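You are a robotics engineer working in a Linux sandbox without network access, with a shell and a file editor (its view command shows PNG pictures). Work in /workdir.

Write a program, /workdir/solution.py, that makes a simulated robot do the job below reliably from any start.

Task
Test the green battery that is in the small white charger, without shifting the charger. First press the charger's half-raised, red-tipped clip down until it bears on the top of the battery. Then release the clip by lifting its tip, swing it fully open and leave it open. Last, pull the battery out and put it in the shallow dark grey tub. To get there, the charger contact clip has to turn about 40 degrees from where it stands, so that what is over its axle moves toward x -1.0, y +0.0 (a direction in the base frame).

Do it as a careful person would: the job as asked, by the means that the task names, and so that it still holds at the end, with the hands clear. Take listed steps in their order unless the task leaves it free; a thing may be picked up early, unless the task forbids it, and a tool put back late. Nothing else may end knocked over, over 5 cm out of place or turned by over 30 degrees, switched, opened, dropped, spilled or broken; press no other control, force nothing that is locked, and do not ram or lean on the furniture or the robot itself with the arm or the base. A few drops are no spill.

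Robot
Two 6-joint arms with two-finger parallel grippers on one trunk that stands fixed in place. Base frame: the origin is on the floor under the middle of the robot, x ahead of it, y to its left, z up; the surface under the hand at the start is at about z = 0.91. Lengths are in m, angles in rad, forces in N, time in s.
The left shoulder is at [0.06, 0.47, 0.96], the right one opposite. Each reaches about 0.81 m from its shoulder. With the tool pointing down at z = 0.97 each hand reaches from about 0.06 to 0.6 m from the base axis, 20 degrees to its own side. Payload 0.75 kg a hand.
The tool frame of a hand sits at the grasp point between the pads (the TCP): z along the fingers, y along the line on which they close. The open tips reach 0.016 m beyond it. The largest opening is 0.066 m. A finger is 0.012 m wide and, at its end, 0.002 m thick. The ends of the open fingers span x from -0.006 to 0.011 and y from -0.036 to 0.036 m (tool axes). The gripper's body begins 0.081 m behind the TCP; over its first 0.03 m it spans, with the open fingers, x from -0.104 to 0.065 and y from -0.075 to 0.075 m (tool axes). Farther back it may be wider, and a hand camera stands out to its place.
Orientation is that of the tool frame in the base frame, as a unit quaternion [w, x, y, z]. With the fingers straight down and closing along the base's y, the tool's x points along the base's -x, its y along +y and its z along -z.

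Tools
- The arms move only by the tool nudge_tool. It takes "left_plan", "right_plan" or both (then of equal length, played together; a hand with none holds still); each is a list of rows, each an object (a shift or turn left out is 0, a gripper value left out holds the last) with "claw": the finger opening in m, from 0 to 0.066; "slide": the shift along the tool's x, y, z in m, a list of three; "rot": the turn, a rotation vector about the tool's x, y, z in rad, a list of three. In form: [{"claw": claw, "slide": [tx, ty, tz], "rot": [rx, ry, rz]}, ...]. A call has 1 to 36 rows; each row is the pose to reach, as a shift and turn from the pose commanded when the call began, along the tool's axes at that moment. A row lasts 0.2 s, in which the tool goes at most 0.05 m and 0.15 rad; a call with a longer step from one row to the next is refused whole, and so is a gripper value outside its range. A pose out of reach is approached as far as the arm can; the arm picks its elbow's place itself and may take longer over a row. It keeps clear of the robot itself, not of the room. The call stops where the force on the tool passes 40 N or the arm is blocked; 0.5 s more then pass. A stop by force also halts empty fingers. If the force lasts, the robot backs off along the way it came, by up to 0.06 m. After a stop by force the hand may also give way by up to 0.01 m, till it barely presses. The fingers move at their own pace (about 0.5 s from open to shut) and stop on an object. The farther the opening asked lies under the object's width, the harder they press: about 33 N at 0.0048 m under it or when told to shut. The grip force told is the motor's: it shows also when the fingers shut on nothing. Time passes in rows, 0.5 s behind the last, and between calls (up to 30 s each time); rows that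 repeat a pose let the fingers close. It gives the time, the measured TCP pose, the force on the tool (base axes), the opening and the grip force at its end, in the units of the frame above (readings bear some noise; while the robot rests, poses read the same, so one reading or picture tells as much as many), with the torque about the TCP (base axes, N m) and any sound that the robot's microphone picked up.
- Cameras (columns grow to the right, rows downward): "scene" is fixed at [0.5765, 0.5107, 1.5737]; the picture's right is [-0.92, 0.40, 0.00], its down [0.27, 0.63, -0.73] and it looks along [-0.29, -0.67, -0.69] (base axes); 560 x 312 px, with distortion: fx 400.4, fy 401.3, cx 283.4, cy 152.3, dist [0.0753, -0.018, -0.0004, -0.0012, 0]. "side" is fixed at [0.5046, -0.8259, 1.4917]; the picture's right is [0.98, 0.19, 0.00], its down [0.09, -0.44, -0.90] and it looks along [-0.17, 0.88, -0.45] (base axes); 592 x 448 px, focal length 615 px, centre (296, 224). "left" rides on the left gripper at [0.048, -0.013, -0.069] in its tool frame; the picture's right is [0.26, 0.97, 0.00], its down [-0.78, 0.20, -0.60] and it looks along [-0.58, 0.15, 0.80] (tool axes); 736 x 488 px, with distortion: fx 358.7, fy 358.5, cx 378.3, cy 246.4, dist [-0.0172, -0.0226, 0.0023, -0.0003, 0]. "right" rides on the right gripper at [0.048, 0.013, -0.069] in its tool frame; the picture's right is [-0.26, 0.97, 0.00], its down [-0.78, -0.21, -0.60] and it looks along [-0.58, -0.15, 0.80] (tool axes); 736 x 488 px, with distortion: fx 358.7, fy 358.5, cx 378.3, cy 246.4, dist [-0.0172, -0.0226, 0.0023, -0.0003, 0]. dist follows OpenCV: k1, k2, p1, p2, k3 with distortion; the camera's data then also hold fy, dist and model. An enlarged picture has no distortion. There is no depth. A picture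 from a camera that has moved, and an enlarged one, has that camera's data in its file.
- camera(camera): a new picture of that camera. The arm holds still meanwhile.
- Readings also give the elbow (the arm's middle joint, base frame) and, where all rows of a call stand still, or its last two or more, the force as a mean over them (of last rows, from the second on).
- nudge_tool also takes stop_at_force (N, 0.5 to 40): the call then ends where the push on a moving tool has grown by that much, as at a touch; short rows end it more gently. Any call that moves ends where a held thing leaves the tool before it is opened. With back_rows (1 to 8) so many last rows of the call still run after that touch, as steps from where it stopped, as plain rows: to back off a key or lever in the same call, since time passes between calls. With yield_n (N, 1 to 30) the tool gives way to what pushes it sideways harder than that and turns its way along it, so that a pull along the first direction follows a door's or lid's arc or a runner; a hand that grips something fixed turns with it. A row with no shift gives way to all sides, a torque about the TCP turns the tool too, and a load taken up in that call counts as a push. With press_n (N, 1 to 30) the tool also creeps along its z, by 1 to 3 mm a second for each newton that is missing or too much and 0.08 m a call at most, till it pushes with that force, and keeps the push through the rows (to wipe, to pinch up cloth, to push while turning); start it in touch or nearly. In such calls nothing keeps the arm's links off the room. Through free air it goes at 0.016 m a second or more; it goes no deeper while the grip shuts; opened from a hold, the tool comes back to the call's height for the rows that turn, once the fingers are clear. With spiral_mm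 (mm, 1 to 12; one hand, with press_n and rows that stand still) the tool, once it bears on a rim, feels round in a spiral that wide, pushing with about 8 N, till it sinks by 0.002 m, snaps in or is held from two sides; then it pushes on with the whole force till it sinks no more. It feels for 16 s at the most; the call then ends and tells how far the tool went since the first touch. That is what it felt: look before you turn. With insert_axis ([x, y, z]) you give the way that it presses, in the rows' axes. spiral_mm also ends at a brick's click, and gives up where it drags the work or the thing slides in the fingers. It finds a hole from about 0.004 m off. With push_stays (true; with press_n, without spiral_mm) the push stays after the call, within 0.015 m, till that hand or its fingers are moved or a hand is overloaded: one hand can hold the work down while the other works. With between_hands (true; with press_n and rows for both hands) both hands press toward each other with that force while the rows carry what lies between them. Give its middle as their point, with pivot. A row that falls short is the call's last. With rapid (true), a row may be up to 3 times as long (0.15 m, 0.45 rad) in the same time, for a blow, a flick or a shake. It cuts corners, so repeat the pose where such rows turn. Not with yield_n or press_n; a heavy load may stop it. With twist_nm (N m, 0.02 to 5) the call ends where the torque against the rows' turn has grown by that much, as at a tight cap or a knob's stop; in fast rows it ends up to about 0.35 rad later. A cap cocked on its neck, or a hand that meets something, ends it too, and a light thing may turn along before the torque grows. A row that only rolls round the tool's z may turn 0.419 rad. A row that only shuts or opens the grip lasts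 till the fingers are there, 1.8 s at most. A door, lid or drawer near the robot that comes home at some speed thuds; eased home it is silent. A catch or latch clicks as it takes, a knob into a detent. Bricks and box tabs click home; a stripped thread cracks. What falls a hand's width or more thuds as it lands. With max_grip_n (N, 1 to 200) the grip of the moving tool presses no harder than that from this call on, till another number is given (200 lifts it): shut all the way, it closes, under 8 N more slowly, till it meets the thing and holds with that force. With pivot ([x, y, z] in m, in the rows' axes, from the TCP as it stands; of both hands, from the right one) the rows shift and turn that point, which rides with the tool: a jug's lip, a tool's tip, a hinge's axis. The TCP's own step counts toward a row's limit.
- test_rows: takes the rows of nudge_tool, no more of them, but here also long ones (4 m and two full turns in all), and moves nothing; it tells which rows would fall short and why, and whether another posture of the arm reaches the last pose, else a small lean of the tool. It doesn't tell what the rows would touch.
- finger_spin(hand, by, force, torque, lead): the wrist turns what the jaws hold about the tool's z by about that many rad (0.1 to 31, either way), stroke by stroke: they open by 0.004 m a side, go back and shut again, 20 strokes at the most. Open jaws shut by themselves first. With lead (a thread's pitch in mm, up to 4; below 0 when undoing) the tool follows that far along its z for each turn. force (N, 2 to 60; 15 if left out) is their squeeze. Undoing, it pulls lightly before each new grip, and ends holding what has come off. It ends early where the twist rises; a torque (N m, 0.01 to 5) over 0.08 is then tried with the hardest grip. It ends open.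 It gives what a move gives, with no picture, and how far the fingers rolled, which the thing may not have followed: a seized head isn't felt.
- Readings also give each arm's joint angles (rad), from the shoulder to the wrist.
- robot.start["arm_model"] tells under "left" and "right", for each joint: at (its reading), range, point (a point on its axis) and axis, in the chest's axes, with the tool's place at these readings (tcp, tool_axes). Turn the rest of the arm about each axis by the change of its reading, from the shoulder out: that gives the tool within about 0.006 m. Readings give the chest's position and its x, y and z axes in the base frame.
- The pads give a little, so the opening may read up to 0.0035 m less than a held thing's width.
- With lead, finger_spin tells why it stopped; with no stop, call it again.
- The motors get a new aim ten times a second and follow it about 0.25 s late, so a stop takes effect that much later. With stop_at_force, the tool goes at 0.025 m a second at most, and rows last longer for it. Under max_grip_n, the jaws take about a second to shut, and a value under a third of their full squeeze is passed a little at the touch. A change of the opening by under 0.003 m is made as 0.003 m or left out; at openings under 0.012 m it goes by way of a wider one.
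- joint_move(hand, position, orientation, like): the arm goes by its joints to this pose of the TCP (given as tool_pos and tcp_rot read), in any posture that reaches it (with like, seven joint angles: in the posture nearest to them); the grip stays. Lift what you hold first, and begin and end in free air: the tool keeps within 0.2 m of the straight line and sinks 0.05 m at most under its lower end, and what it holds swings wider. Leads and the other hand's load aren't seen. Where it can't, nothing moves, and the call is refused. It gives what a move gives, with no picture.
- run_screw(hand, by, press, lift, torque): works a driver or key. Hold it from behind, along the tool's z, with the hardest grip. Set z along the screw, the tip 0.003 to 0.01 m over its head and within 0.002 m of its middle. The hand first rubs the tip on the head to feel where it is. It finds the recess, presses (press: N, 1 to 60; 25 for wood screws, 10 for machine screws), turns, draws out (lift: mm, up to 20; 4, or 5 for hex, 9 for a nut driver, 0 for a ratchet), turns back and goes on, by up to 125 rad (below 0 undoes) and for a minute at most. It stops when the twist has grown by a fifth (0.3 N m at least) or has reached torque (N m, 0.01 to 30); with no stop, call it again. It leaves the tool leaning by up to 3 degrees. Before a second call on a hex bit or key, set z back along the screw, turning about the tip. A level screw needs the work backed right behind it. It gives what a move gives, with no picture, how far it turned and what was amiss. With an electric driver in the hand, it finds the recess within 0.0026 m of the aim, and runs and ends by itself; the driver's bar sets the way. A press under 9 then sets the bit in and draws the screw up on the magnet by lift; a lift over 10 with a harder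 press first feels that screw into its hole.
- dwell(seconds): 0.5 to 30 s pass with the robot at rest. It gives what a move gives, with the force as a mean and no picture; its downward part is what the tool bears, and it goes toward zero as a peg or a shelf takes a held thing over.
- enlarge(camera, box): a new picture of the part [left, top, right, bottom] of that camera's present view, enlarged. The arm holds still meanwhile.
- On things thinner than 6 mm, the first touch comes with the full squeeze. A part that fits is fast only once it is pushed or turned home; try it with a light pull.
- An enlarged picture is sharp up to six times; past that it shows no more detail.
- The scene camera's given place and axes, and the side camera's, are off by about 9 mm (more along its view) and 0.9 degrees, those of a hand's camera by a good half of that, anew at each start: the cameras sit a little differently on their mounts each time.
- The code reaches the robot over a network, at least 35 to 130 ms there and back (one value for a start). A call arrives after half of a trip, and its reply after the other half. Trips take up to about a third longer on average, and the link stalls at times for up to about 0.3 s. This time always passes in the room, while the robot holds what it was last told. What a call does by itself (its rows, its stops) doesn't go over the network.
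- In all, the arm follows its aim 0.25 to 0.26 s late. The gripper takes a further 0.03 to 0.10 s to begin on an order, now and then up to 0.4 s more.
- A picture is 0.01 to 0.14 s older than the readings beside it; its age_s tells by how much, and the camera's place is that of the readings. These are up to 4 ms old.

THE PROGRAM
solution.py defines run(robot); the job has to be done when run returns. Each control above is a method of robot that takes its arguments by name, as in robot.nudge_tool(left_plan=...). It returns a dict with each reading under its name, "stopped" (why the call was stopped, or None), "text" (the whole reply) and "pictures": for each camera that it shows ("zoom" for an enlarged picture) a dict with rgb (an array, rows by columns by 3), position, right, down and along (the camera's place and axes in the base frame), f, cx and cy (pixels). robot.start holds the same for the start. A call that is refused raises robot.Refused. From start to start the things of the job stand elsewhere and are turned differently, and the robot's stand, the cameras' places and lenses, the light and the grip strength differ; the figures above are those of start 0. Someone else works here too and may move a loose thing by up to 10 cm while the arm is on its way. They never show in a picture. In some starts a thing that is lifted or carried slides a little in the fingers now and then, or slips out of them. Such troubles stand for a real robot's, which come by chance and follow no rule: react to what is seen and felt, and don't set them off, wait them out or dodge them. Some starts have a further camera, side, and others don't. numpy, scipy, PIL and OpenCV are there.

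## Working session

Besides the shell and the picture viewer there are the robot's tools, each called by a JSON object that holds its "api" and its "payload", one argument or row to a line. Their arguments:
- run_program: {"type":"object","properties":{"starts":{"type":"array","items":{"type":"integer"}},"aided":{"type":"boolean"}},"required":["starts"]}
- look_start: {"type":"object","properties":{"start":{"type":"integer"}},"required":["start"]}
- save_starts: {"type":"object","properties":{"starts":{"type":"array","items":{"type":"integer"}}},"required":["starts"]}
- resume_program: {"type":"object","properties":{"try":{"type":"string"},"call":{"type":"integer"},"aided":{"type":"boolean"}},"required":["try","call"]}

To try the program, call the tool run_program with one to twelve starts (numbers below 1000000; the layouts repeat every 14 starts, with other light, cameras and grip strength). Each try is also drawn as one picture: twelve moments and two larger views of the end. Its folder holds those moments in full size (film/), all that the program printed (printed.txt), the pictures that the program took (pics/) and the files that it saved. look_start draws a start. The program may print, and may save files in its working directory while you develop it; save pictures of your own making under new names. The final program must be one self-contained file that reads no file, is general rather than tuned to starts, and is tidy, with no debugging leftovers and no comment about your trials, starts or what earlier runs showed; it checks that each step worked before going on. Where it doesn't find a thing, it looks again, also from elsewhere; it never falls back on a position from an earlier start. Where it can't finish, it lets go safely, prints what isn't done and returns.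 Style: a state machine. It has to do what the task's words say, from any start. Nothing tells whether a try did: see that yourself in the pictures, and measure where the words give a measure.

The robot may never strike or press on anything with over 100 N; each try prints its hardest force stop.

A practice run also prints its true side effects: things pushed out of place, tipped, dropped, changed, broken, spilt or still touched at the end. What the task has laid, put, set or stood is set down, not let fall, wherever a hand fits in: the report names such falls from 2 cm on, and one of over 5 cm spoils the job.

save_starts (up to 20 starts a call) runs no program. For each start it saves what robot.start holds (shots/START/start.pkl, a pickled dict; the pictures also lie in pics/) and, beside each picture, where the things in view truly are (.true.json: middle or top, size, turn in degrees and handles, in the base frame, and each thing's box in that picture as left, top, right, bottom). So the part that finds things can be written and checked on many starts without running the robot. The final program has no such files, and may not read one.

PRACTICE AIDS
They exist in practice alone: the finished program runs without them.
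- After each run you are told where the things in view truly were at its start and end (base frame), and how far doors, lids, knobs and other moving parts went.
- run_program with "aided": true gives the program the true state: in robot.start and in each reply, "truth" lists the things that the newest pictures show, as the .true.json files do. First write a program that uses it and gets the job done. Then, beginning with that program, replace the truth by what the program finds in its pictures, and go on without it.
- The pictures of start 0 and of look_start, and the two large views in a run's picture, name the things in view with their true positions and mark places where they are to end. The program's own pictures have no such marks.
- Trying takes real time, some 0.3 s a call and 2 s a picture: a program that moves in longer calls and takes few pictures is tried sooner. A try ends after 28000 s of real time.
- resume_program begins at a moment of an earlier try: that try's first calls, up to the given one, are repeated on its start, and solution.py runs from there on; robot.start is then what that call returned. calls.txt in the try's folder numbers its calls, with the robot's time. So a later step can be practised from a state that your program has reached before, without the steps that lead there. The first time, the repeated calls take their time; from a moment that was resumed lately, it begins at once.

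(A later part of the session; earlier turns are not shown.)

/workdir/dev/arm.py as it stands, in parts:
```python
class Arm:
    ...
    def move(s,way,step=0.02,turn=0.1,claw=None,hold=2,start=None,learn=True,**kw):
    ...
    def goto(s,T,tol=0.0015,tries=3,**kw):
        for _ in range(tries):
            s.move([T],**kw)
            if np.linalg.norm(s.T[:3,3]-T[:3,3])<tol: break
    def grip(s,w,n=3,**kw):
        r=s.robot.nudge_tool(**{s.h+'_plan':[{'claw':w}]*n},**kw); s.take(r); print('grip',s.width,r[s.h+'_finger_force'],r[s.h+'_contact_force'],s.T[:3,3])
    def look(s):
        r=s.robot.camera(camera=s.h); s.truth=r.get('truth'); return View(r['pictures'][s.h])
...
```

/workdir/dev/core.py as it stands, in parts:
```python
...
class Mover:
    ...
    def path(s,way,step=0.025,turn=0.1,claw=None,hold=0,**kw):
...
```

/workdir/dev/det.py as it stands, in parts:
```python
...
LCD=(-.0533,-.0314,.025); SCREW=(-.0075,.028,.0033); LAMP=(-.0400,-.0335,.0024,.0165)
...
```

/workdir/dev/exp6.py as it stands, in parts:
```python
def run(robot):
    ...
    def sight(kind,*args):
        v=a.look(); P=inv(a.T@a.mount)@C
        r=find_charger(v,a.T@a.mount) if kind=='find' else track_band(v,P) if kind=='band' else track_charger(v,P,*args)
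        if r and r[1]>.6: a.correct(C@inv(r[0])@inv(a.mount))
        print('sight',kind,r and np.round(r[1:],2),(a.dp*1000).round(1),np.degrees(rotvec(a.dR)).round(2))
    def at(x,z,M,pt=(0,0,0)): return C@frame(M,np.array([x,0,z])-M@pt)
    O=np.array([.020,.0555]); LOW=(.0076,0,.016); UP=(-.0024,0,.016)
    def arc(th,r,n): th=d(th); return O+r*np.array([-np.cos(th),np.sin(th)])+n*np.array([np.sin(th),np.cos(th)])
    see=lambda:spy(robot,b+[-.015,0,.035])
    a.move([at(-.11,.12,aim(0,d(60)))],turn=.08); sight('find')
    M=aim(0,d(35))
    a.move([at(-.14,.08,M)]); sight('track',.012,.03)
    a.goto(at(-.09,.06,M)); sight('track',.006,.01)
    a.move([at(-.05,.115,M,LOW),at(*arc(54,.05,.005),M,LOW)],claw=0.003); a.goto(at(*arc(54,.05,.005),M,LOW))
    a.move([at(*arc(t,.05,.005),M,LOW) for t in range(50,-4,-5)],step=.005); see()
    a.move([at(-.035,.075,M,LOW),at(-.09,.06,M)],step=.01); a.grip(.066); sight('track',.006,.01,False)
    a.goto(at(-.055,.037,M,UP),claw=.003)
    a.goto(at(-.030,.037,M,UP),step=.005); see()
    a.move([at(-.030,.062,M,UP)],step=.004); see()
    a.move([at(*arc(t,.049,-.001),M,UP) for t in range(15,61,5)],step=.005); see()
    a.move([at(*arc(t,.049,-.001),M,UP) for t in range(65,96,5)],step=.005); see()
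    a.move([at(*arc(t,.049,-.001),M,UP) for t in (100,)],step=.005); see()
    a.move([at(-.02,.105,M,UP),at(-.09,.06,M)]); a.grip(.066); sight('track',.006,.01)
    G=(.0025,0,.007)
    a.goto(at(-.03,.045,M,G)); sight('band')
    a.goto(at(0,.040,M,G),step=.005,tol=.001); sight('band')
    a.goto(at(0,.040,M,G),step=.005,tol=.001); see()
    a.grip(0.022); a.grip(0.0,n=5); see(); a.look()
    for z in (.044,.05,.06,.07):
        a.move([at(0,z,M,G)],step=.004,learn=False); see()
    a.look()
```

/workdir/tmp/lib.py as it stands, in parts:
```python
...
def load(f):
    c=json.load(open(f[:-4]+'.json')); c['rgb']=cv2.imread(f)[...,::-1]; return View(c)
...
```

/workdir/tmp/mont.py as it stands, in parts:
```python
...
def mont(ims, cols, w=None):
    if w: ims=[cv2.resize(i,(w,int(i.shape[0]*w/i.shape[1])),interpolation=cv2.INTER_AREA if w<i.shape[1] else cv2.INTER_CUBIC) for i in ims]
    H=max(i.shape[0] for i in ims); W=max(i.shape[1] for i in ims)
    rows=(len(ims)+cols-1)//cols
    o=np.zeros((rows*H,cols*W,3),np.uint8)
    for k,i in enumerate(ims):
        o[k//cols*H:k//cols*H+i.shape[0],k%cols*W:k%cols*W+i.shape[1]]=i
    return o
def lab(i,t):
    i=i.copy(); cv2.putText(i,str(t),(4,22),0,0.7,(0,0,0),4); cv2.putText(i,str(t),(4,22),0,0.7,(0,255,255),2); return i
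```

```bash
cd /workdir; cat tmp/lib.py tmp/mont.py tmp/wire.py tmp/show.sh; ls shots/0 shots/0/pics runs/008_start0 runs/008_start0/pics; cat shots/0/pics/*scene*.true.json | head -c 3000
```

```text
import sys,json,glob,time; sys.path.insert(0,'tmp')
for _f in ('core','vis','det'): exec(open(f'dev/{_f}.py').read())
from mont import *
def load(f):
    c=json.load(open(f[:-4]+'.json')); c['rgb']=cv2.imread(f)[...,::-1]; return View(c)
def truth(st,name): return [t for t in json.load(open(f'shots/{st%14}/pics/000_scene.true.json'))['things'] if t['name']==name][0]
import cv2, numpy as np, sys
def mont(ims, cols, w=None):
    if w: ims=[cv2.resize(i,(w,int(i.shape[0]*w/i.shape[1])),interpolation=cv2.INTER_AREA if w<i.shape[1] else cv2.INTER_CUBIC) for i in ims]
    H=max(i.shape[0] for i in ims); W=max(i.shape[1] for i in ims)
    rows=(len(ims)+cols-1)//cols
    o=np.zeros((rows*H,cols*W,3),np.uint8)
    for k,i in enumerate(ims):
        o[k//cols*H:k//cols*H+i.shape[0],k%cols*W:k%cols*W+i.shape[1]]=i
    return o
def lab(i,t):
    i=i.copy(); cv2.putText(i,str(t),(4,22),0,0.7,(0,0,0),4); cv2.putText(i,str(t),(4,22),0,0.7,(0,255,255),2); return i
def box(x0,x1,y0,y1,z0,z1,T=np.eye(4)):
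    c=np.array([[x,y,z] for x in(x0,x1) for y in(y0,y1) for z in(z0,z1)]); c=apply(T,c)
    return [(c[a],c[b]) for a in range(8) for b in range(a) if bin(a^b).count('1')==1]
def ring(r,z,n=16):
    a=np.arange(n+1)*2*np.pi/n; P=np.c_[r*np.cos(a),r*np.sin(a),0*a+z]; return list(zip(P[:-1],P[1:]))
def wires(ang=45):
    C=frame(Ry(np.radians(ang)),[.020,0,.0555])
    return box(-.068,.042,-.04,.04,-.0165,0)+box(-.0125,.0125,-.0115,.0115,0,.021)+box(.015,.026,-.013,.013,0,.0605)+ring(.007,.052)+ring(.007,.038)+box(-.058,-.046,-.009,.009,-.001,.006,C)+box(-.046,0,-.007,.007,-.0005,.0005,C)
def draw(v,T,W,s=2,crop=None,col=(255,0,0)):
    im=cv2.resize(v.rgb[...,::-1],None,fx=s,fy=s,interpolation=cv2.INTER_CUBIC)
    for a,b in W:
        u=((v.pixels(apply(T,np.linspace(a,b,5)))+.5)*s-.5)*16
        cv2.polylines(im,[u.astype('i4')],False,col,1,cv2.LINE_AA,4)
    return im if crop is None else im[crop[1]*s:crop[3]*s,crop[0]*s:crop[2]*s]
d=${1:-$(ls -d runs/* | tail -1)}; grep -v "^right\|^chest\|^left" $d/printed.txt | sed 's/  */ /g' | cut -c1-170; python3 -c "
import sys,glob; sys.path.insert(0,'tmp')
from mont import *
cv2.imwrite('tmp/a.png',mont([lab(cv2.imread(f),f[-12:-9]) for f in sorted(glob.glob('$d/pics/*zoom.png'))],6,300))
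"
runs/008_start0:
calls.txt
film
film.png
pics
printed.txt
solution.py

runs/008_start0/pics:
000_left.json
000_left.png
000_right.json
000_right.png
000_scene.json
000_scene.png
000_side.json
000_side.png
002_left.json
002_left.png
005_left.json
005_left.png
007_left.json
007_left.png
012_zoom.json
012_zoom.png
016_left.json
016_left.png
020_zoom.json
020_zoom.png
022_zoom.json
022_zoom.png
025_zoom.json
025_zoom.png
027_zoom.json
027_zoom.png
029_zoom.json
029_zoom.png
033_left.json
033_left.png
035_left.json
035_left.png
038_left.json
038_left.png
040_zoom.json
040_zoom.png
043_zoom.json
043_zoom.png
044_left.json
044_left.png
047_zoom.json
047_zoom.png
049_zoom.json
049_zoom.png
051_zoom.json
051_zoom.png
054_zoom.json
054_zoom.png
055_left.json
055_left.png

shots/0:
pics
start.pkl

shots/0/pics:
000_left.json
000_left.png
000_left.true.json
000_right.json
000_right.png
000_right.true.json
000_scene.json
000_scene.png
000_scene.true.json
000_side.json
000_side.png
000_side.true.json
{"time_s": 0.0, "things": [{"name": "charger contact clip", "centre": [0.533, 0.16, 1.008], "handles": [[0.523, 0.16, 1.021]], "moves": "turns", "axis": [0.0, 1.0, 0.0], "pivot": [0.558, 0.16, 0.982], "now": 45.0, "shut_open": [-4.0, 100.0], "box": [205, 253, 233, 287]}, {"name": "rechargeable battery", "centre": [0.538, 0.16, 0.955], "size": [0.014, 0.014, 0.05], "yaw": 90.0, "tilt": 0, "foot_top_z": [0.93, 0.98], "box": [217, 273, 228, 294]}, {"name": "battery tub", "top": [0.506, -0.104, 0.914], "size": [0.074, 0.044], "yaw": -14.0}, {"name": "teal hand towel", "centre": [0.479, -0.369, 0.913], "corners": [[0.333, -0.227, 0.913], [0.33, -0.509, 0.915], [0.634, -0.517, 0.913], [0.636, -0.235, 0.914]], "top_z": 0.915, "own_corners": [[0.634, -0.517, 0.913], [0.636, -0.235, 0.914], [0.333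, -0.227, 0.913], [0.33, -0.509, 0.915]], "lies_open": 1.0, "box": [123, 74, 261, 163]}, {"name": "battery charger", "centre": [0.525, 0.16, 0.949], "size": [0.08, 0.11, 0.078], "yaw": -90.0, "tilt": 0, "foot_top_z": [0.91, 0.987], "box": [195, 262, 269, 314]}, {"name": "white hand towel", "centre": [0.479, -0.699, 0.913], "corners": [[0.333, -0.557, 0.913], [0.33, -0.839, 0.915], [0.634, -0.847, 0.913], [0.636, -0.565, 0.913]], "top_z": 0.916, "own_corners": [[0.634, -0.847, 0.913], [0.636, -0.565, 0.913], [0.333, -0.557, 0.913], [0.33, -0.839, 0.915]], "lies_open": 1.0, "box": [112, 25, 225, 88]}, {"name": "empty can", "centre": [0.42, 0.55, 0.967], "size": [0.066, 0.066, 0.115], "yaw": 56.0, "tilt": 0, "foot_top_z": [0.91, 1.025]}]}
```

View /workdir/start0/pics/000_scene.png

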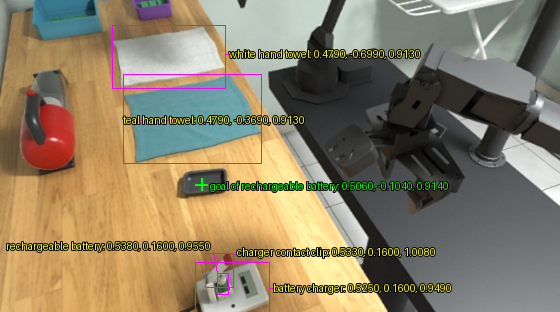

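View /workdir/tmp/a.png

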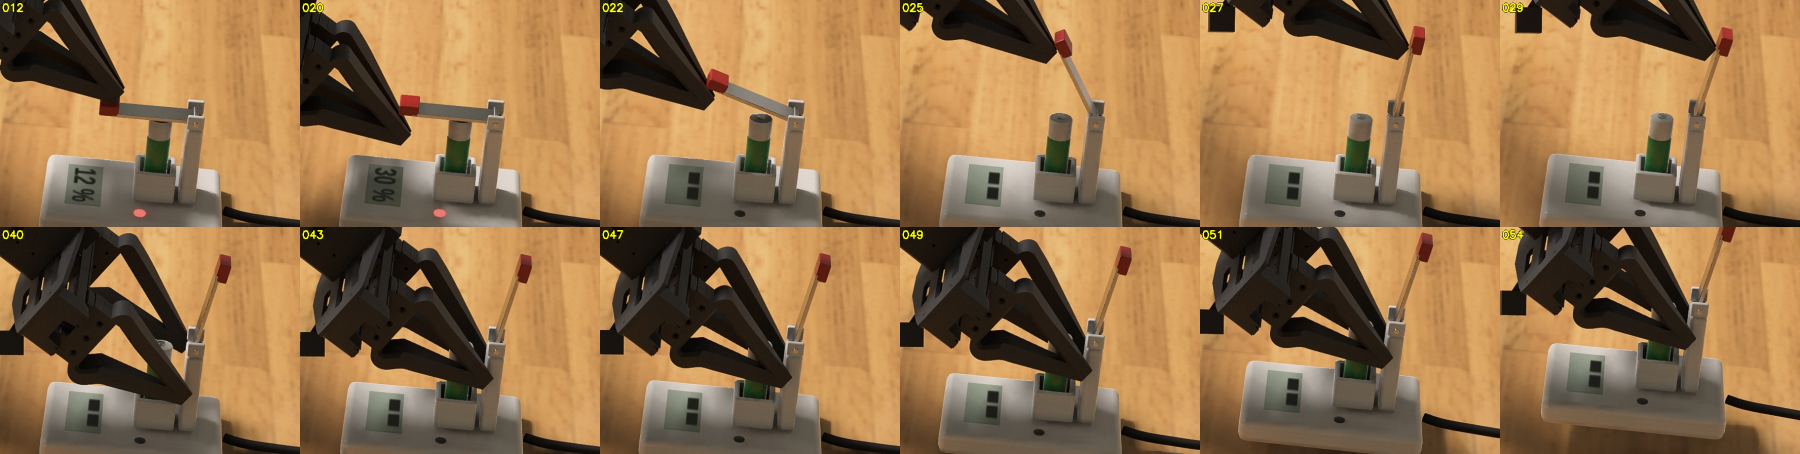

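```bash
cd /workdir; python3 - <<'E'
s=open('dev/exp6.py').read()
s=s.replace("""    a.goto(at(-.03,.045,M,G)); sight('band')
    a.goto(at(0,.040,M,G),step=.005,tol=.001); sight('band')
""","""    a.goto(at(-.03,.045,M,G)); a.look()
    a.goto(at(0,.040,M,G),step=.005,tol=.001); a.look()
""")
s=s.replace("""step=.005); see()
    a.move([at(-.035,.075,M,LOW)""","""step=.005); see()
    a.move([at(-.035,.075,M,LOW)""")
s=s.replace("a.grip(.066); sight('track',.006,.01,False)","a.grip(.066); sight('track',.006,.01,False)\n    for _ in range(4): robot.dwell(seconds=4); see()")
s=s.replace("see()\n    a.move([at(-.030,.062","\n    a.move([at(-.030,.062").replace("range(15,61,5)],step=.005); see()","range(15,61,5)],step=.005)").replace("range(65,96,5)],step=.005); see()","range(65,96,5)],step=.005)")
s=s.replace("a.grip(0.0,n=5); see(); a.look()","a.grip(0.0,n=5); see(); a.look()\n    if a.width>.017: return")
open('dev/exp7.py','w').write(s)
E
cat dev/core.py dev/vis.py dev/det.py dev/arm.py dev/exp7.py > solution.py
```

```text
(no output)
```

{"api": "run_program", "payload": {
  "starts": [0],
  "aided": true
}}

```text
start 0: the program ran to its end; ended at 82 s after 59 calls; force stops 0; side effects: rechargeable battery is still touched; picture: runs/009_start0/film.png
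truly, at the start (base frame, m): charger contact clip middle [0.533, 0.16, 1.008], turned to 45.0 degrees (shut -4.0, open 100.0); rechargeable battery middle [0.538, 0.16, 0.955], turned 90.0 degrees; battery tub top [0.506, -0.104, 0.914], turned -14.0 degrees; teal hand towel middle [0.479, -0.369, 0.913], its own corners [[0.634, -0.517, 0.913], [0.636, -0.235, 0.914], [0.333, -0.227, 0.913], [0.33, -0.509, 0.915]], 100% lying open; battery charger middle [0.525, 0.16, 0.949], turned -90.0 degrees; white hand towel middle [0.479, -0.699, 0.913], its own corners [[0.634, -0.847, 0.913], [0.636, -0.565, 0.913], [0.333, -0.557, 0.913], [0.33, -0.839, 0.915]], 100% lying open; empty can middle [0.42, 0.55, 0.967], turned 56.0 degrees
truly, at the end (base frame, m): charger contact clip middle [0.565, 0.16, 1.018], turned to 100.0 degrees (shut -4.0, open 100.0); rechargeable battery middle [0.537, 0.158, 0.986], turned 90.0 degrees; battery tub top [0.506, -0.104, 0.914], turned -14.0 degrees; battery charger middle [0.525, 0.16, 0.949], turned -90.0 degrees; battery charger cord middle [0.803, 0.16, 0.939]; battery tub middle [0.506, -0.104, 0.92], turned -14.0 degrees; teal hand towel middle [0.479, -0.369, 0.913], its own corners [[0.634, -0.517, 0.913], [0.636, -0.235, 0.914], [0.333, -0.227, 0.913], [0.33, -0.509, 0.915]], 100% lying open; dehumidifier tank middle [0.689, 0.46, 0.98], turned 0.0 degrees; white hand towel middle [0.479, -0.699, 0.913], its own corners [[0.634, -0.847, 0.913], [0.636, -0.565, 0.913], [0.333, -0.557, 0.913], [0.33, -0.839, 0.915]], 100% lying open; dehumidifier middle [0.735, 0.46, 1.1], turned -90.0 degrees; battery charger plug middle [0.929, 0.16, 1.094], turned -90.0 degrees; empty can middle [0.42, 0.55, 0.967], turned 56.0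 degrees; dehumidifier power button middle [0.71, 0.41, 1.292], slid to -0.0 (shut 0.0, open 0.003)
truly, parts that move: charger contact clip turns from -4 (shut) to 100 (open) degrees: 45 at the start, -0.2 to 100 on the way, 100 at the end; dehumidifier power button slides from 0 (shut) to 3 (open) mm: -0 at the start, -0 to -0 on the way, -0 at the end; battery charger socket switch turns from -9 (shut) to 9 (open) degrees: 9 at the start, 9 to 9 on the way, 9 at the end
0.16, 0.955], 0, 90.0) ('rger', [0.525, 0.16, 0.949], 0, -90.0)
t=57.6 to [0.448  0.16   0.9865] err [-1.2 -0.5 -0.5] dq [ 2. -1.  0.  1.  5.  0. -4.] F [10.7, -13.4, -3.4] w 0.0029 0.1 
grip 0.066 0.0 [7.3, -10.1, -3.2] [0.4459 0.1596 0.986 ]
sight track [0.72 0.37] [ 2.2 11.7 -6.5] [-1.93  2.32  2.95]
t=61.0 to [0.5037 0.16   0.9776] err [0.1 1.5 1.1] dq [ -3.  -6.   0.   8. -10.  -6.  13.] F [-11.7, 11.6, -0.8] w 0.066 0.1 
t=62.4 to [0.5037 0.16   0.9776] err [0.3 0.  0.3] dq [-1. -0.  0. -1.  1. -2.  2.] F [-10.4, 13.4, -0.5] w 0.066 0.0 
t=64.9 to [0.5337 0.16   0.9726] err [ 1.  -0.8 -0.9] dq [-1.  5.  0. -5.  3. -2.  4.] F [-12.1, 11.3, 0.4] w 0.066 0.1 
t=66.2 to [0.5337 0.16   0.9726] err [ 0.3  0.2 -0.9] dq [-1.  1.  0.  0.  1. -2. -7.] F [14.1, -13.2, -3.9] w 0.066 0.0 
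t=67.4 to [0.5337 0.16   0.9726] err [0. 0. 1.] dq [ 1. -1.  0.  1. -7.  1.  4.] F [1.7, -0.2, -8.6] w 0.066 0.0 
t=68.8 to [0.5337 0.16   0.9726] err [0.5 0.4 1.2] dq [-1. -1.  0. -1. -0.  1.  2.] F [-4.4, 2.6, 3.0] w 0.066 0.1 
t=70.1 to [0.5337 0.16   0.9726] err [-1.4  1.  -2.8] dq [ 0. -0.  0.  7.  3.  0. -1.] F [0.1, -1.8, 3.9] w 0.066 0.2 
t=71.3 to [0.5337 0.16   0.9726] err [-0.8  0.  -2. ] dq [-0.  0.  0.  5.  2. -5.  1.] F [-11.3, 10.2, 0.6] w 0.066 0.0 
   truth ('clip', 100.0) ('tery', [0.538, 0.16, 0.955], 0, 90.0) ('rger', [0.525, 0.16, 0.949], 0, -90.0)
grip 0.0216 0.1 [-6.6, 6.4, 1.5] [0.5336 0.1594 0.9715]
grip 0.0127 33.1 [-8.8, 11.7, -0.8] [0.5337 0.1591 0.9716]
   truth ('clip', 100.0) ('tery', [0.538, 0.16, 0.955], 0, 90.0) ('rger', [0.525, 0.16, 0.949], 0, -90.0)
t=76.5 to [0.5337 0.16   0.9766] err [-0.6 -0.4 -0.2] dq [ 0. -1.  0.  0.  6. -1. -2.] F [1.5, 0.5, -8.1] w 0.0127 32.8 
   truth ('clip', 100.0) ('tery', [0.537, 0.16, 0.96], 0, 90.0) ('rger', [0.525, 0.16, 0.949], 0, -90.0)
t=78.0 to [0.5337 0.16   0.9826] err [-0.3 -0.7 -0.1] dq [-0. -0.  0. -2. 10. -2. -7.] F [1.0, 1.4, -9.1] w 0.0127 33.0 
   truth ('clip', 100.0) ('tery', [0.537, 0.159, 0.966], 0, 90.0) ('rger', [0.525, 0.16, 0.949], 0, -90.0)
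t=79.8 to [0.5337 0.16   0.9926] err [ 0.1 -1.1 -0.4] dq [ 0.  2.  0. -4.  7. -2. -4.] F [1.7, 0.3, -9.6] w 0.0127 33.0 
   truth ('clip', 100.0) ('tery', [0.537, 0.159, 0.975], 0, 90.0) ('rger', [0.525, 0.16, 0.949], 0, -90.0)
t=81.5 to [0.5337 0.16   1.0026] err [-0.2 -1.5 -0.3] dq [ 1.  2.  0. -5. 10. -1. -9.] F [1.3, 0.6, -9.8] w 0.0127 32.8 
   truth ('clip', 100.0) ('tery', [0.537, 0.158, 0.986], 0, 90.0) ('rger', [0.525, 0.16, 0.949], 0, -90.0)
```

```bash
cd /workdir; bash tmp/show.sh | grep -v "^t=" 
```

```text
sight find [0.87 0.2 ] [-1.5 3.8 -3.1] [-2.5 2.7 1.62]
sight track [0.88 0.43] [ 1.5 11.6 -7.4] [-1.66 2.46 2.66]
sight track [0.77 0.34] [ 2.2 11.7 -6.6] [-1.87 2.39 3.04]
 truth ('clip', -0.2) ('tery', [0.537, 0.16, 0.955], 0, 90.0) ('rger', [0.525, 0.16, 0.949], 0, -90.0)
grip 0.0658 0.0 [10.5, -13.4, -2.6] [0.4466 0.1597 0.985 ]
sight track [0.79 0.32] [ 2.4 12. -6.6] [-1.9 2.33 3.02]
 truth ('clip', 0.1) ('tery', [0.537, 0.16, 0.955], 0, 90.0) ('rger', [0.525, 0.16, 0.949], 0, -90.0)
 truth ('clip', 0.1) ('tery', [0.537, 0.16, 0.955], 0, 90.0) ('rger', [0.525, 0.16, 0.949], 0, -90.0)
 truth ('clip', 0.1) ('tery', [0.537, 0.16, 0.955], 0, 90.0) ('rger', [0.525, 0.16, 0.949], 0, -90.0)
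 truth ('clip', 0.1) ('tery', [0.537, 0.16, 0.955], 0, 90.0) ('rger', [0.525, 0.16, 0.949], 0, -90.0)
 truth ('clip', 16.1) ('tery', [0.538, 0.16, 0.955], 0, 90.0) ('rger', [0.525, 0.16, 0.949], 0, -90.0)
 truth ('clip', 100.0) ('tery', [0.538, 0.16, 0.955], 0, 90.0) ('rger', [0.525, 0.16, 0.949], 0, -90.0)
grip 0.066 0.0 [7.3, -10.1, -3.2] [0.4459 0.1596 0.986 ]
sight track [0.72 0.37] [ 2.2 11.7 -6.5] [-1.93 2.32 2.95]
 truth ('clip', 100.0) ('tery', [0.538, 0.16, 0.955], 0, 90.0) ('rger', [0.525, 0.16, 0.949], 0, -90.0)
grip 0.0216 0.1 [-6.6, 6.4, 1.5] [0.5336 0.1594 0.9715]
grip 0.0127 33.1 [-8.8, 11.7, -0.8] [0.5337 0.1591 0.9716]
 truth ('clip', 100.0) ('tery', [0.538, 0.16, 0.955], 0, 90.0) ('rger', [0.525, 0.16, 0.949], 0, -90.0)
 truth ('clip', 100.0) ('tery', [0.537, 0.16, 0.96], 0, 90.0) ('rger', [0.525, 0.16, 0.949], 0, -90.0)
 truth ('clip', 100.0) ('tery', [0.537, 0.159, 0.966], 0, 90.0) ('rger', [0.525, 0.16, 0.949], 0, -90.0)
 truth ('clip', 100.0) ('tery', [0.537, 0.159, 0.975], 0, 90.0) ('rger', [0.525, 0.16, 0.949], 0, -90.0)
 truth ('clip', 100.0) ('tery', [0.537, 0.158, 0.986], 0, 90.0) ('rger', [0.525, 0.16, 0.949], 0, -90.0)
```

View /workdir/tmp/a.png

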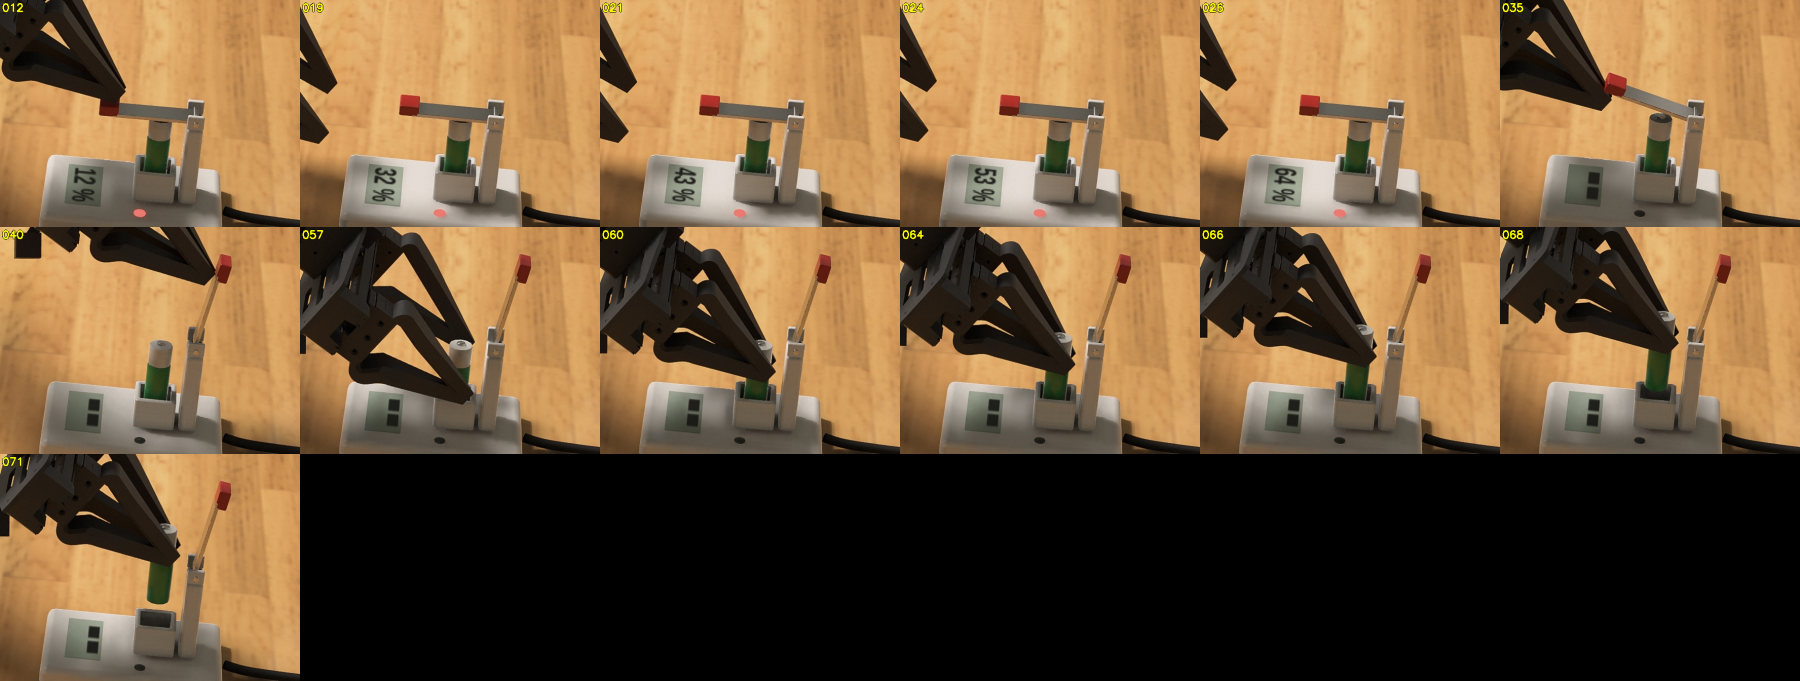

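```bash
cd /workdir
ls runs/009_start0/pics | grep left.png; python3 -c "
import sys,glob; sys.path.insert(0,'tmp')
from mont import *
f=sorted(glob.glob('runs/009_start0/pics/*left.png'))
cv2.imwrite('tmp/a.png',mont([lab(cv2.imread(x),x[-12:-9]) for x in [f[1],f[3],f[4],f[-4],f[-2],f[-1]]],3,600))
cv2.imwrite('tmp/b.png',mont([lab(cv2.imread(f'shots/{s}/pics/000_{h}.png'),s) for s,h in [(1,'left'),(10,'left'),(13,'left'),(7,'right'),(4,'right'),(12,'right')]],3,600))
"
```

```text
000_left.png
002_left.png
005_left.png
007_left.png
016_left.png
044_left.png
047_left.png
052_left.png
061_left.png
072_left.png
```

View /workdir/tmp/a.png

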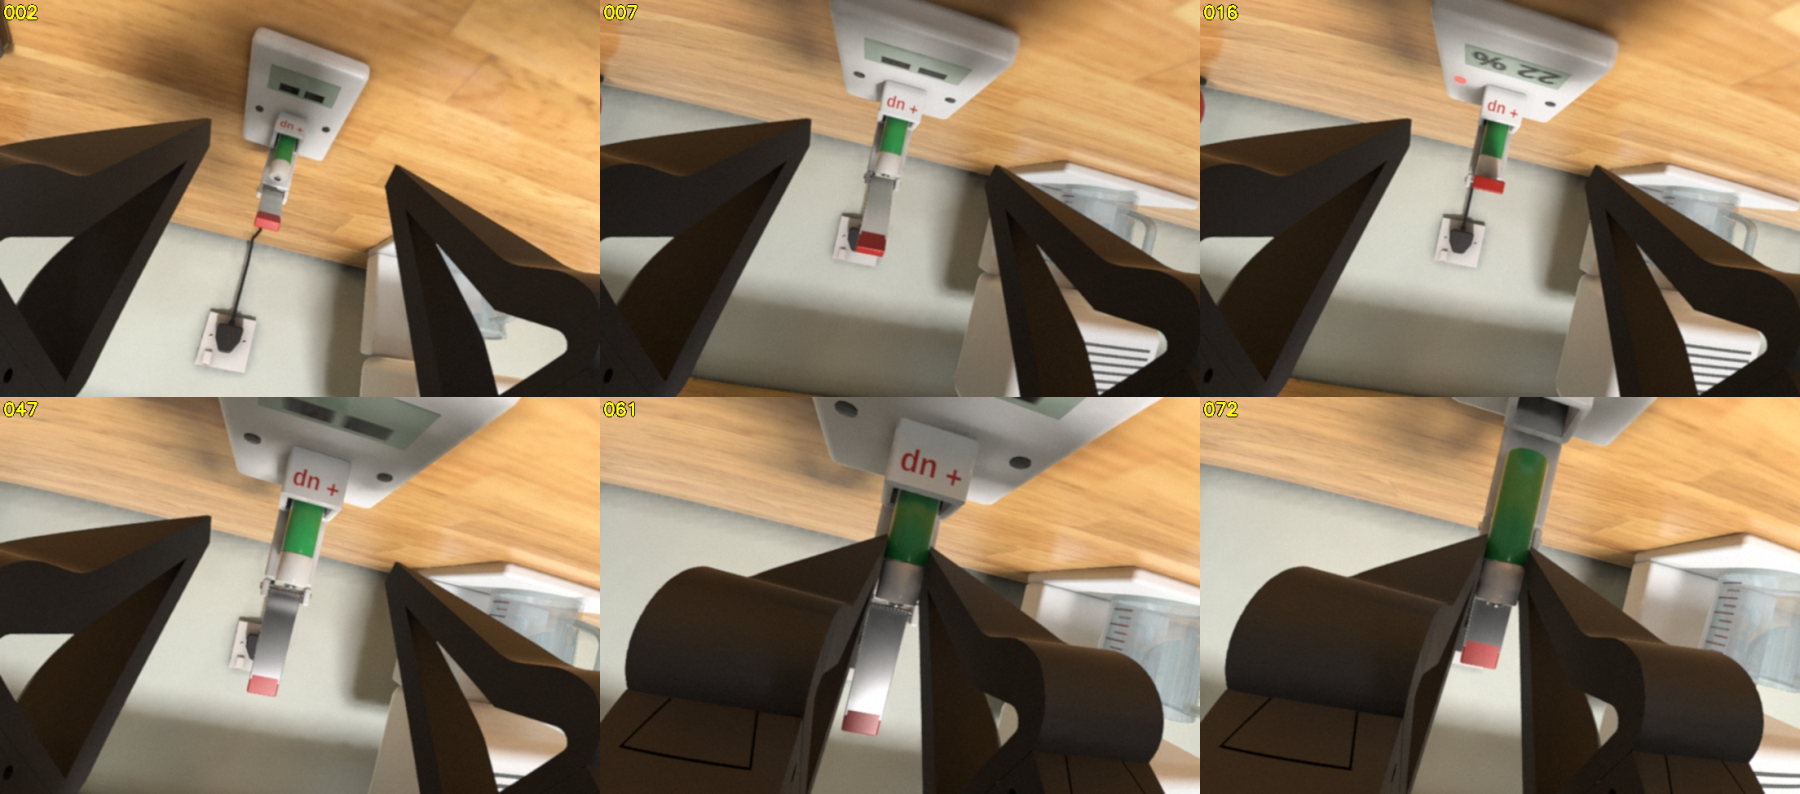

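View /workdir/tmp/b.png

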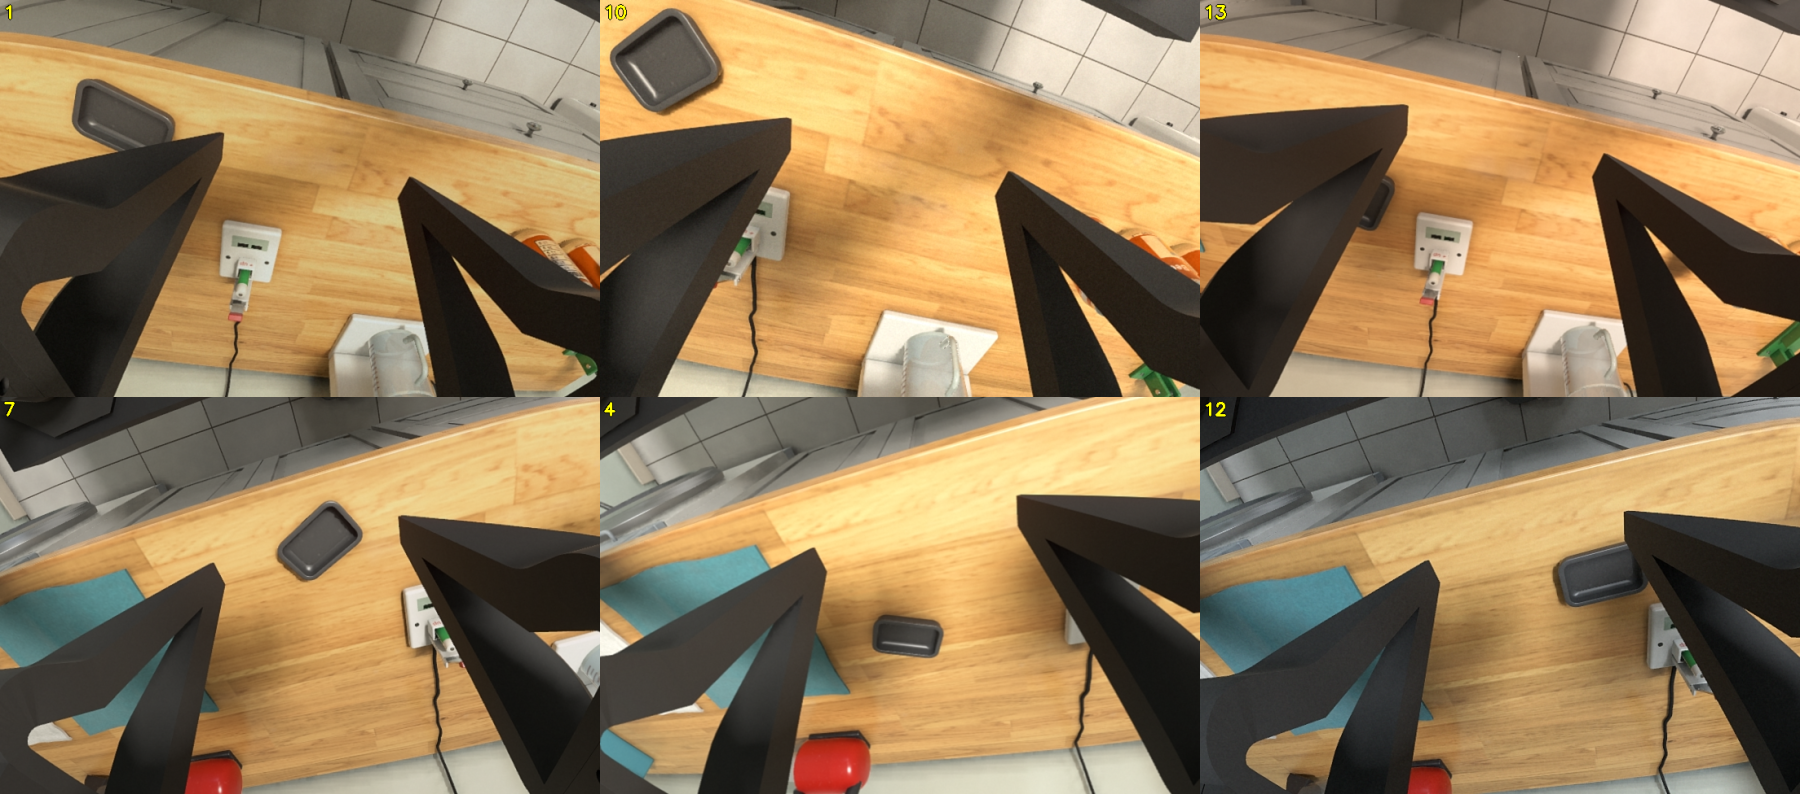

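```bash
cd /workdir; python3 -c "
import pickle,numpy as np
np.set_printoptions(precision=4,suppress=True,linewidth=170)
s=pickle.load(open('shots/0/start.pkl','rb'))
print([k for k in s])
for h in ('left','right'):
    m=s['arm_model'][h]
    for k in m: print(h,k,np.array(m[k]).tolist())
import glob
for i in range(14):
    s=pickle.load(open(f'shots/{i}/start.pkl','rb')); print(i,s['left_tool_pos'],s['right_tool_pos'],list(s['pictures']),s['chest position'])
"; cat runs/009_start0/calls.txt | head -20
```

```text
['stopped', 'text', 'time', 'left_tool_pos', 'left_tcp_rot', 'left_contact_force', 'left_moment', 'left_gripper_width', 'left_finger_force', 'left_joint angles', 'left_elbow', 'right_tool_pos', 'right_tcp_rot', 'right_contact_force', 'right_moment', 'right_gripper_width', 'right_finger_force', 'right_joint angles', 'right_elbow', 'chest position', 'chest axes', 'pictures', 'arm_model']
left at [0.85434, -0.05166, 0.0, 1.36083, 0.00087, 1.84289, 0.85277]
left range [[-3.05433, 3.05433], [-1.81514, 1.22173], [0.0, 0.0], [0.03491, 3.10669], [-3.05433, 3.05433], [-1.8326, 2.19911], [-3.05433, 3.05433]]
left point [[0.06, 0.47, -0.048], [0.06, 0.47, 0.0], [0.06, 0.47, 0.0], [0.0889, 0.4368, 0.3027], [0.2158, 0.2911, 0.3544], [0.2792, 0.2183, 0.3803], [0.2784, 0.2191, 0.2755]]
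left axis [[0.0, 0.0, -1.0], [0.7541, 0.6568, 0.0], [0.0, 0.0, 0.0], [0.7541, 0.6568, 0.0], [-0.6344, 0.7284, -0.2586], [0.7542, 0.6566, -0.0009], [0.0076, -0.0074, 0.9999]]
left slides [False, False, False, False, False, False, False]
left tcp [0.2778, 0.2198, 0.1805]
left tool_axes [[-1.0, 0.0009, 0.0068], [0.0009, 1.0, 0.0074], [-0.0068, 0.0074, -1.0]]
right at [-0.00052, -0.33545, 0.0, 1.58354, -0.00227, 1.90101, -0.00297]
right range [[-3.05433, 3.05433], [-1.81514, 1.22173], [0.0, 0.0], [0.03491, 3.10669], [-3.05433, 3.05433], [-1.8326, 2.19911], [-3.05433, 3.05433]]
right point [[0.06, -0.47, -0.0481], [0.06, -0.47, 0.0], [0.06, -0.47, 0.0], [0.0175, -0.47, 0.3029], [0.2071, -0.4701, 0.3663], [0.302, -0.4701, 0.398], [0.3012, -0.4703, 0.2933]]
right axis [[0.0, 0.0, 1.0], [0.0005, 1.0, 0.0], [0.0, 0.0, 0.0], [0.0005, 1.0, 0.0], [0.9484, -0.0005, 0.3171], [0.0012, 1.0, -0.0021], [-0.0075, -0.0021, -1.0]]
right slides [False, False, False, False, False, False, False]
right tcp [0.3006, -0.4705, 0.1983]
right tool_axes [[-1.0, -0.001, 0.0067], [-0.001, 1.0, -0.0021], [-0.0067, -0.0021, -1.0]]
0 [0.2777, 0.2199, 1.1406] [0.3007, -0.4705, 1.1582] ['scene', 'right', 'left', 'side'] [0.0001, -0.0, 0.96]
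1 [0.298, 0.1925, 1.1399] [0.3005, -0.4697, 1.1579] ['scene', 'right', 'left', 'side'] [-0.0001, -0.0, 0.96]
2 [0.3025, 0.1845, 1.1404] [0.3002, -0.4703, 1.1582] ['scene', 'right', 'left', 'side'] [0.0001, -0.0001, 0.9601]
3 [0.3056, 0.1799, 1.1406] [0.2824, -0.0682, 1.1385] ['scene', 'right', 'left', 'side'] [-0.0001, -0.0001, 0.96]
4 [0.2594, 0.1301, 1.14] [0.2701, -0.1061, 1.1393] ['scene', 'right', 'left', 'side'] [0.0001, 0.0001, 0.9599]
5 [0.2976, 0.1931, 1.1402] [0.2822, -0.0694, 1.1389] ['scene', 'right', 'left', 'side'] [-0.0001, -0.0001, 0.9599]
6 [0.2935, 0.1982, 1.14] [0.3007, -0.4698, 1.1583] ['scene', 'right', 'left', 'side'] [-0.0001, -0.0001, 0.9599]
7 [0.2806, 0.0755, 1.1394] [0.2763, -0.2219, 1.177] ['scene', 'right', 'left', 'side'] [0.0001, -0.0, 0.9599]
8 [0.2831, 0.2133, 1.1408] [0.2845, -0.0597, 1.1383] ['scene', 'right', 'left', 'side'] [-0.0001, 0.0001, 0.96]
9 [0.2889, 0.2057, 1.1409] [0.2806, -0.0745, 1.1389] ['scene', 'right', 'left', 'side'] [-0.0002, -0.0001, 0.9599]
10 [0.3018, 0.2897, 1.1409] [0.3006, -0.4699, 1.1579] ['scene', 'right', 'left', 'side'] [-0.0, -0.0, 0.96]
11 [0.2816, 0.2143, 1.1621] [0.3007, -0.4702, 1.1576] ['scene', 'right', 'left', 'side'] [0.0001, 0.0002, 0.9601]
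12 [0.2625, 0.124, 1.1396] [0.2721, -0.1015, 1.1393] ['scene', 'right', 'left', 'side'] [0.0, -0.0001, 0.9599]
13 [0.2933, 0.1992, 1.1721] [0.3004, -0.4702, 1.1584] ['scene', 'right', 'left', 'side'] [-0.0002, -0.0001, 0.96]
1 3.2 s nudge_tool
2 3.4 s camera
3 5.5 s nudge_tool
4 5.6 s camera
5 7.3 s nudge_tool
6 7.4 s camera
7 9.9 s nudge_tool
8 11.2 s nudge_tool
9 14.4 s nudge_tool
10 14.6 s enlarge
11 17.2 s nudge_tool
12 18.9 s nudge_tool
13 19.2 s camera
14 23.9 s dwell
15 24.0 s enlarge
16 28.6 s dwell
17 28.7 s enlarge
18 33.3 s dwell
19 33.5 s enlarge
20 38.1 s dwell
```

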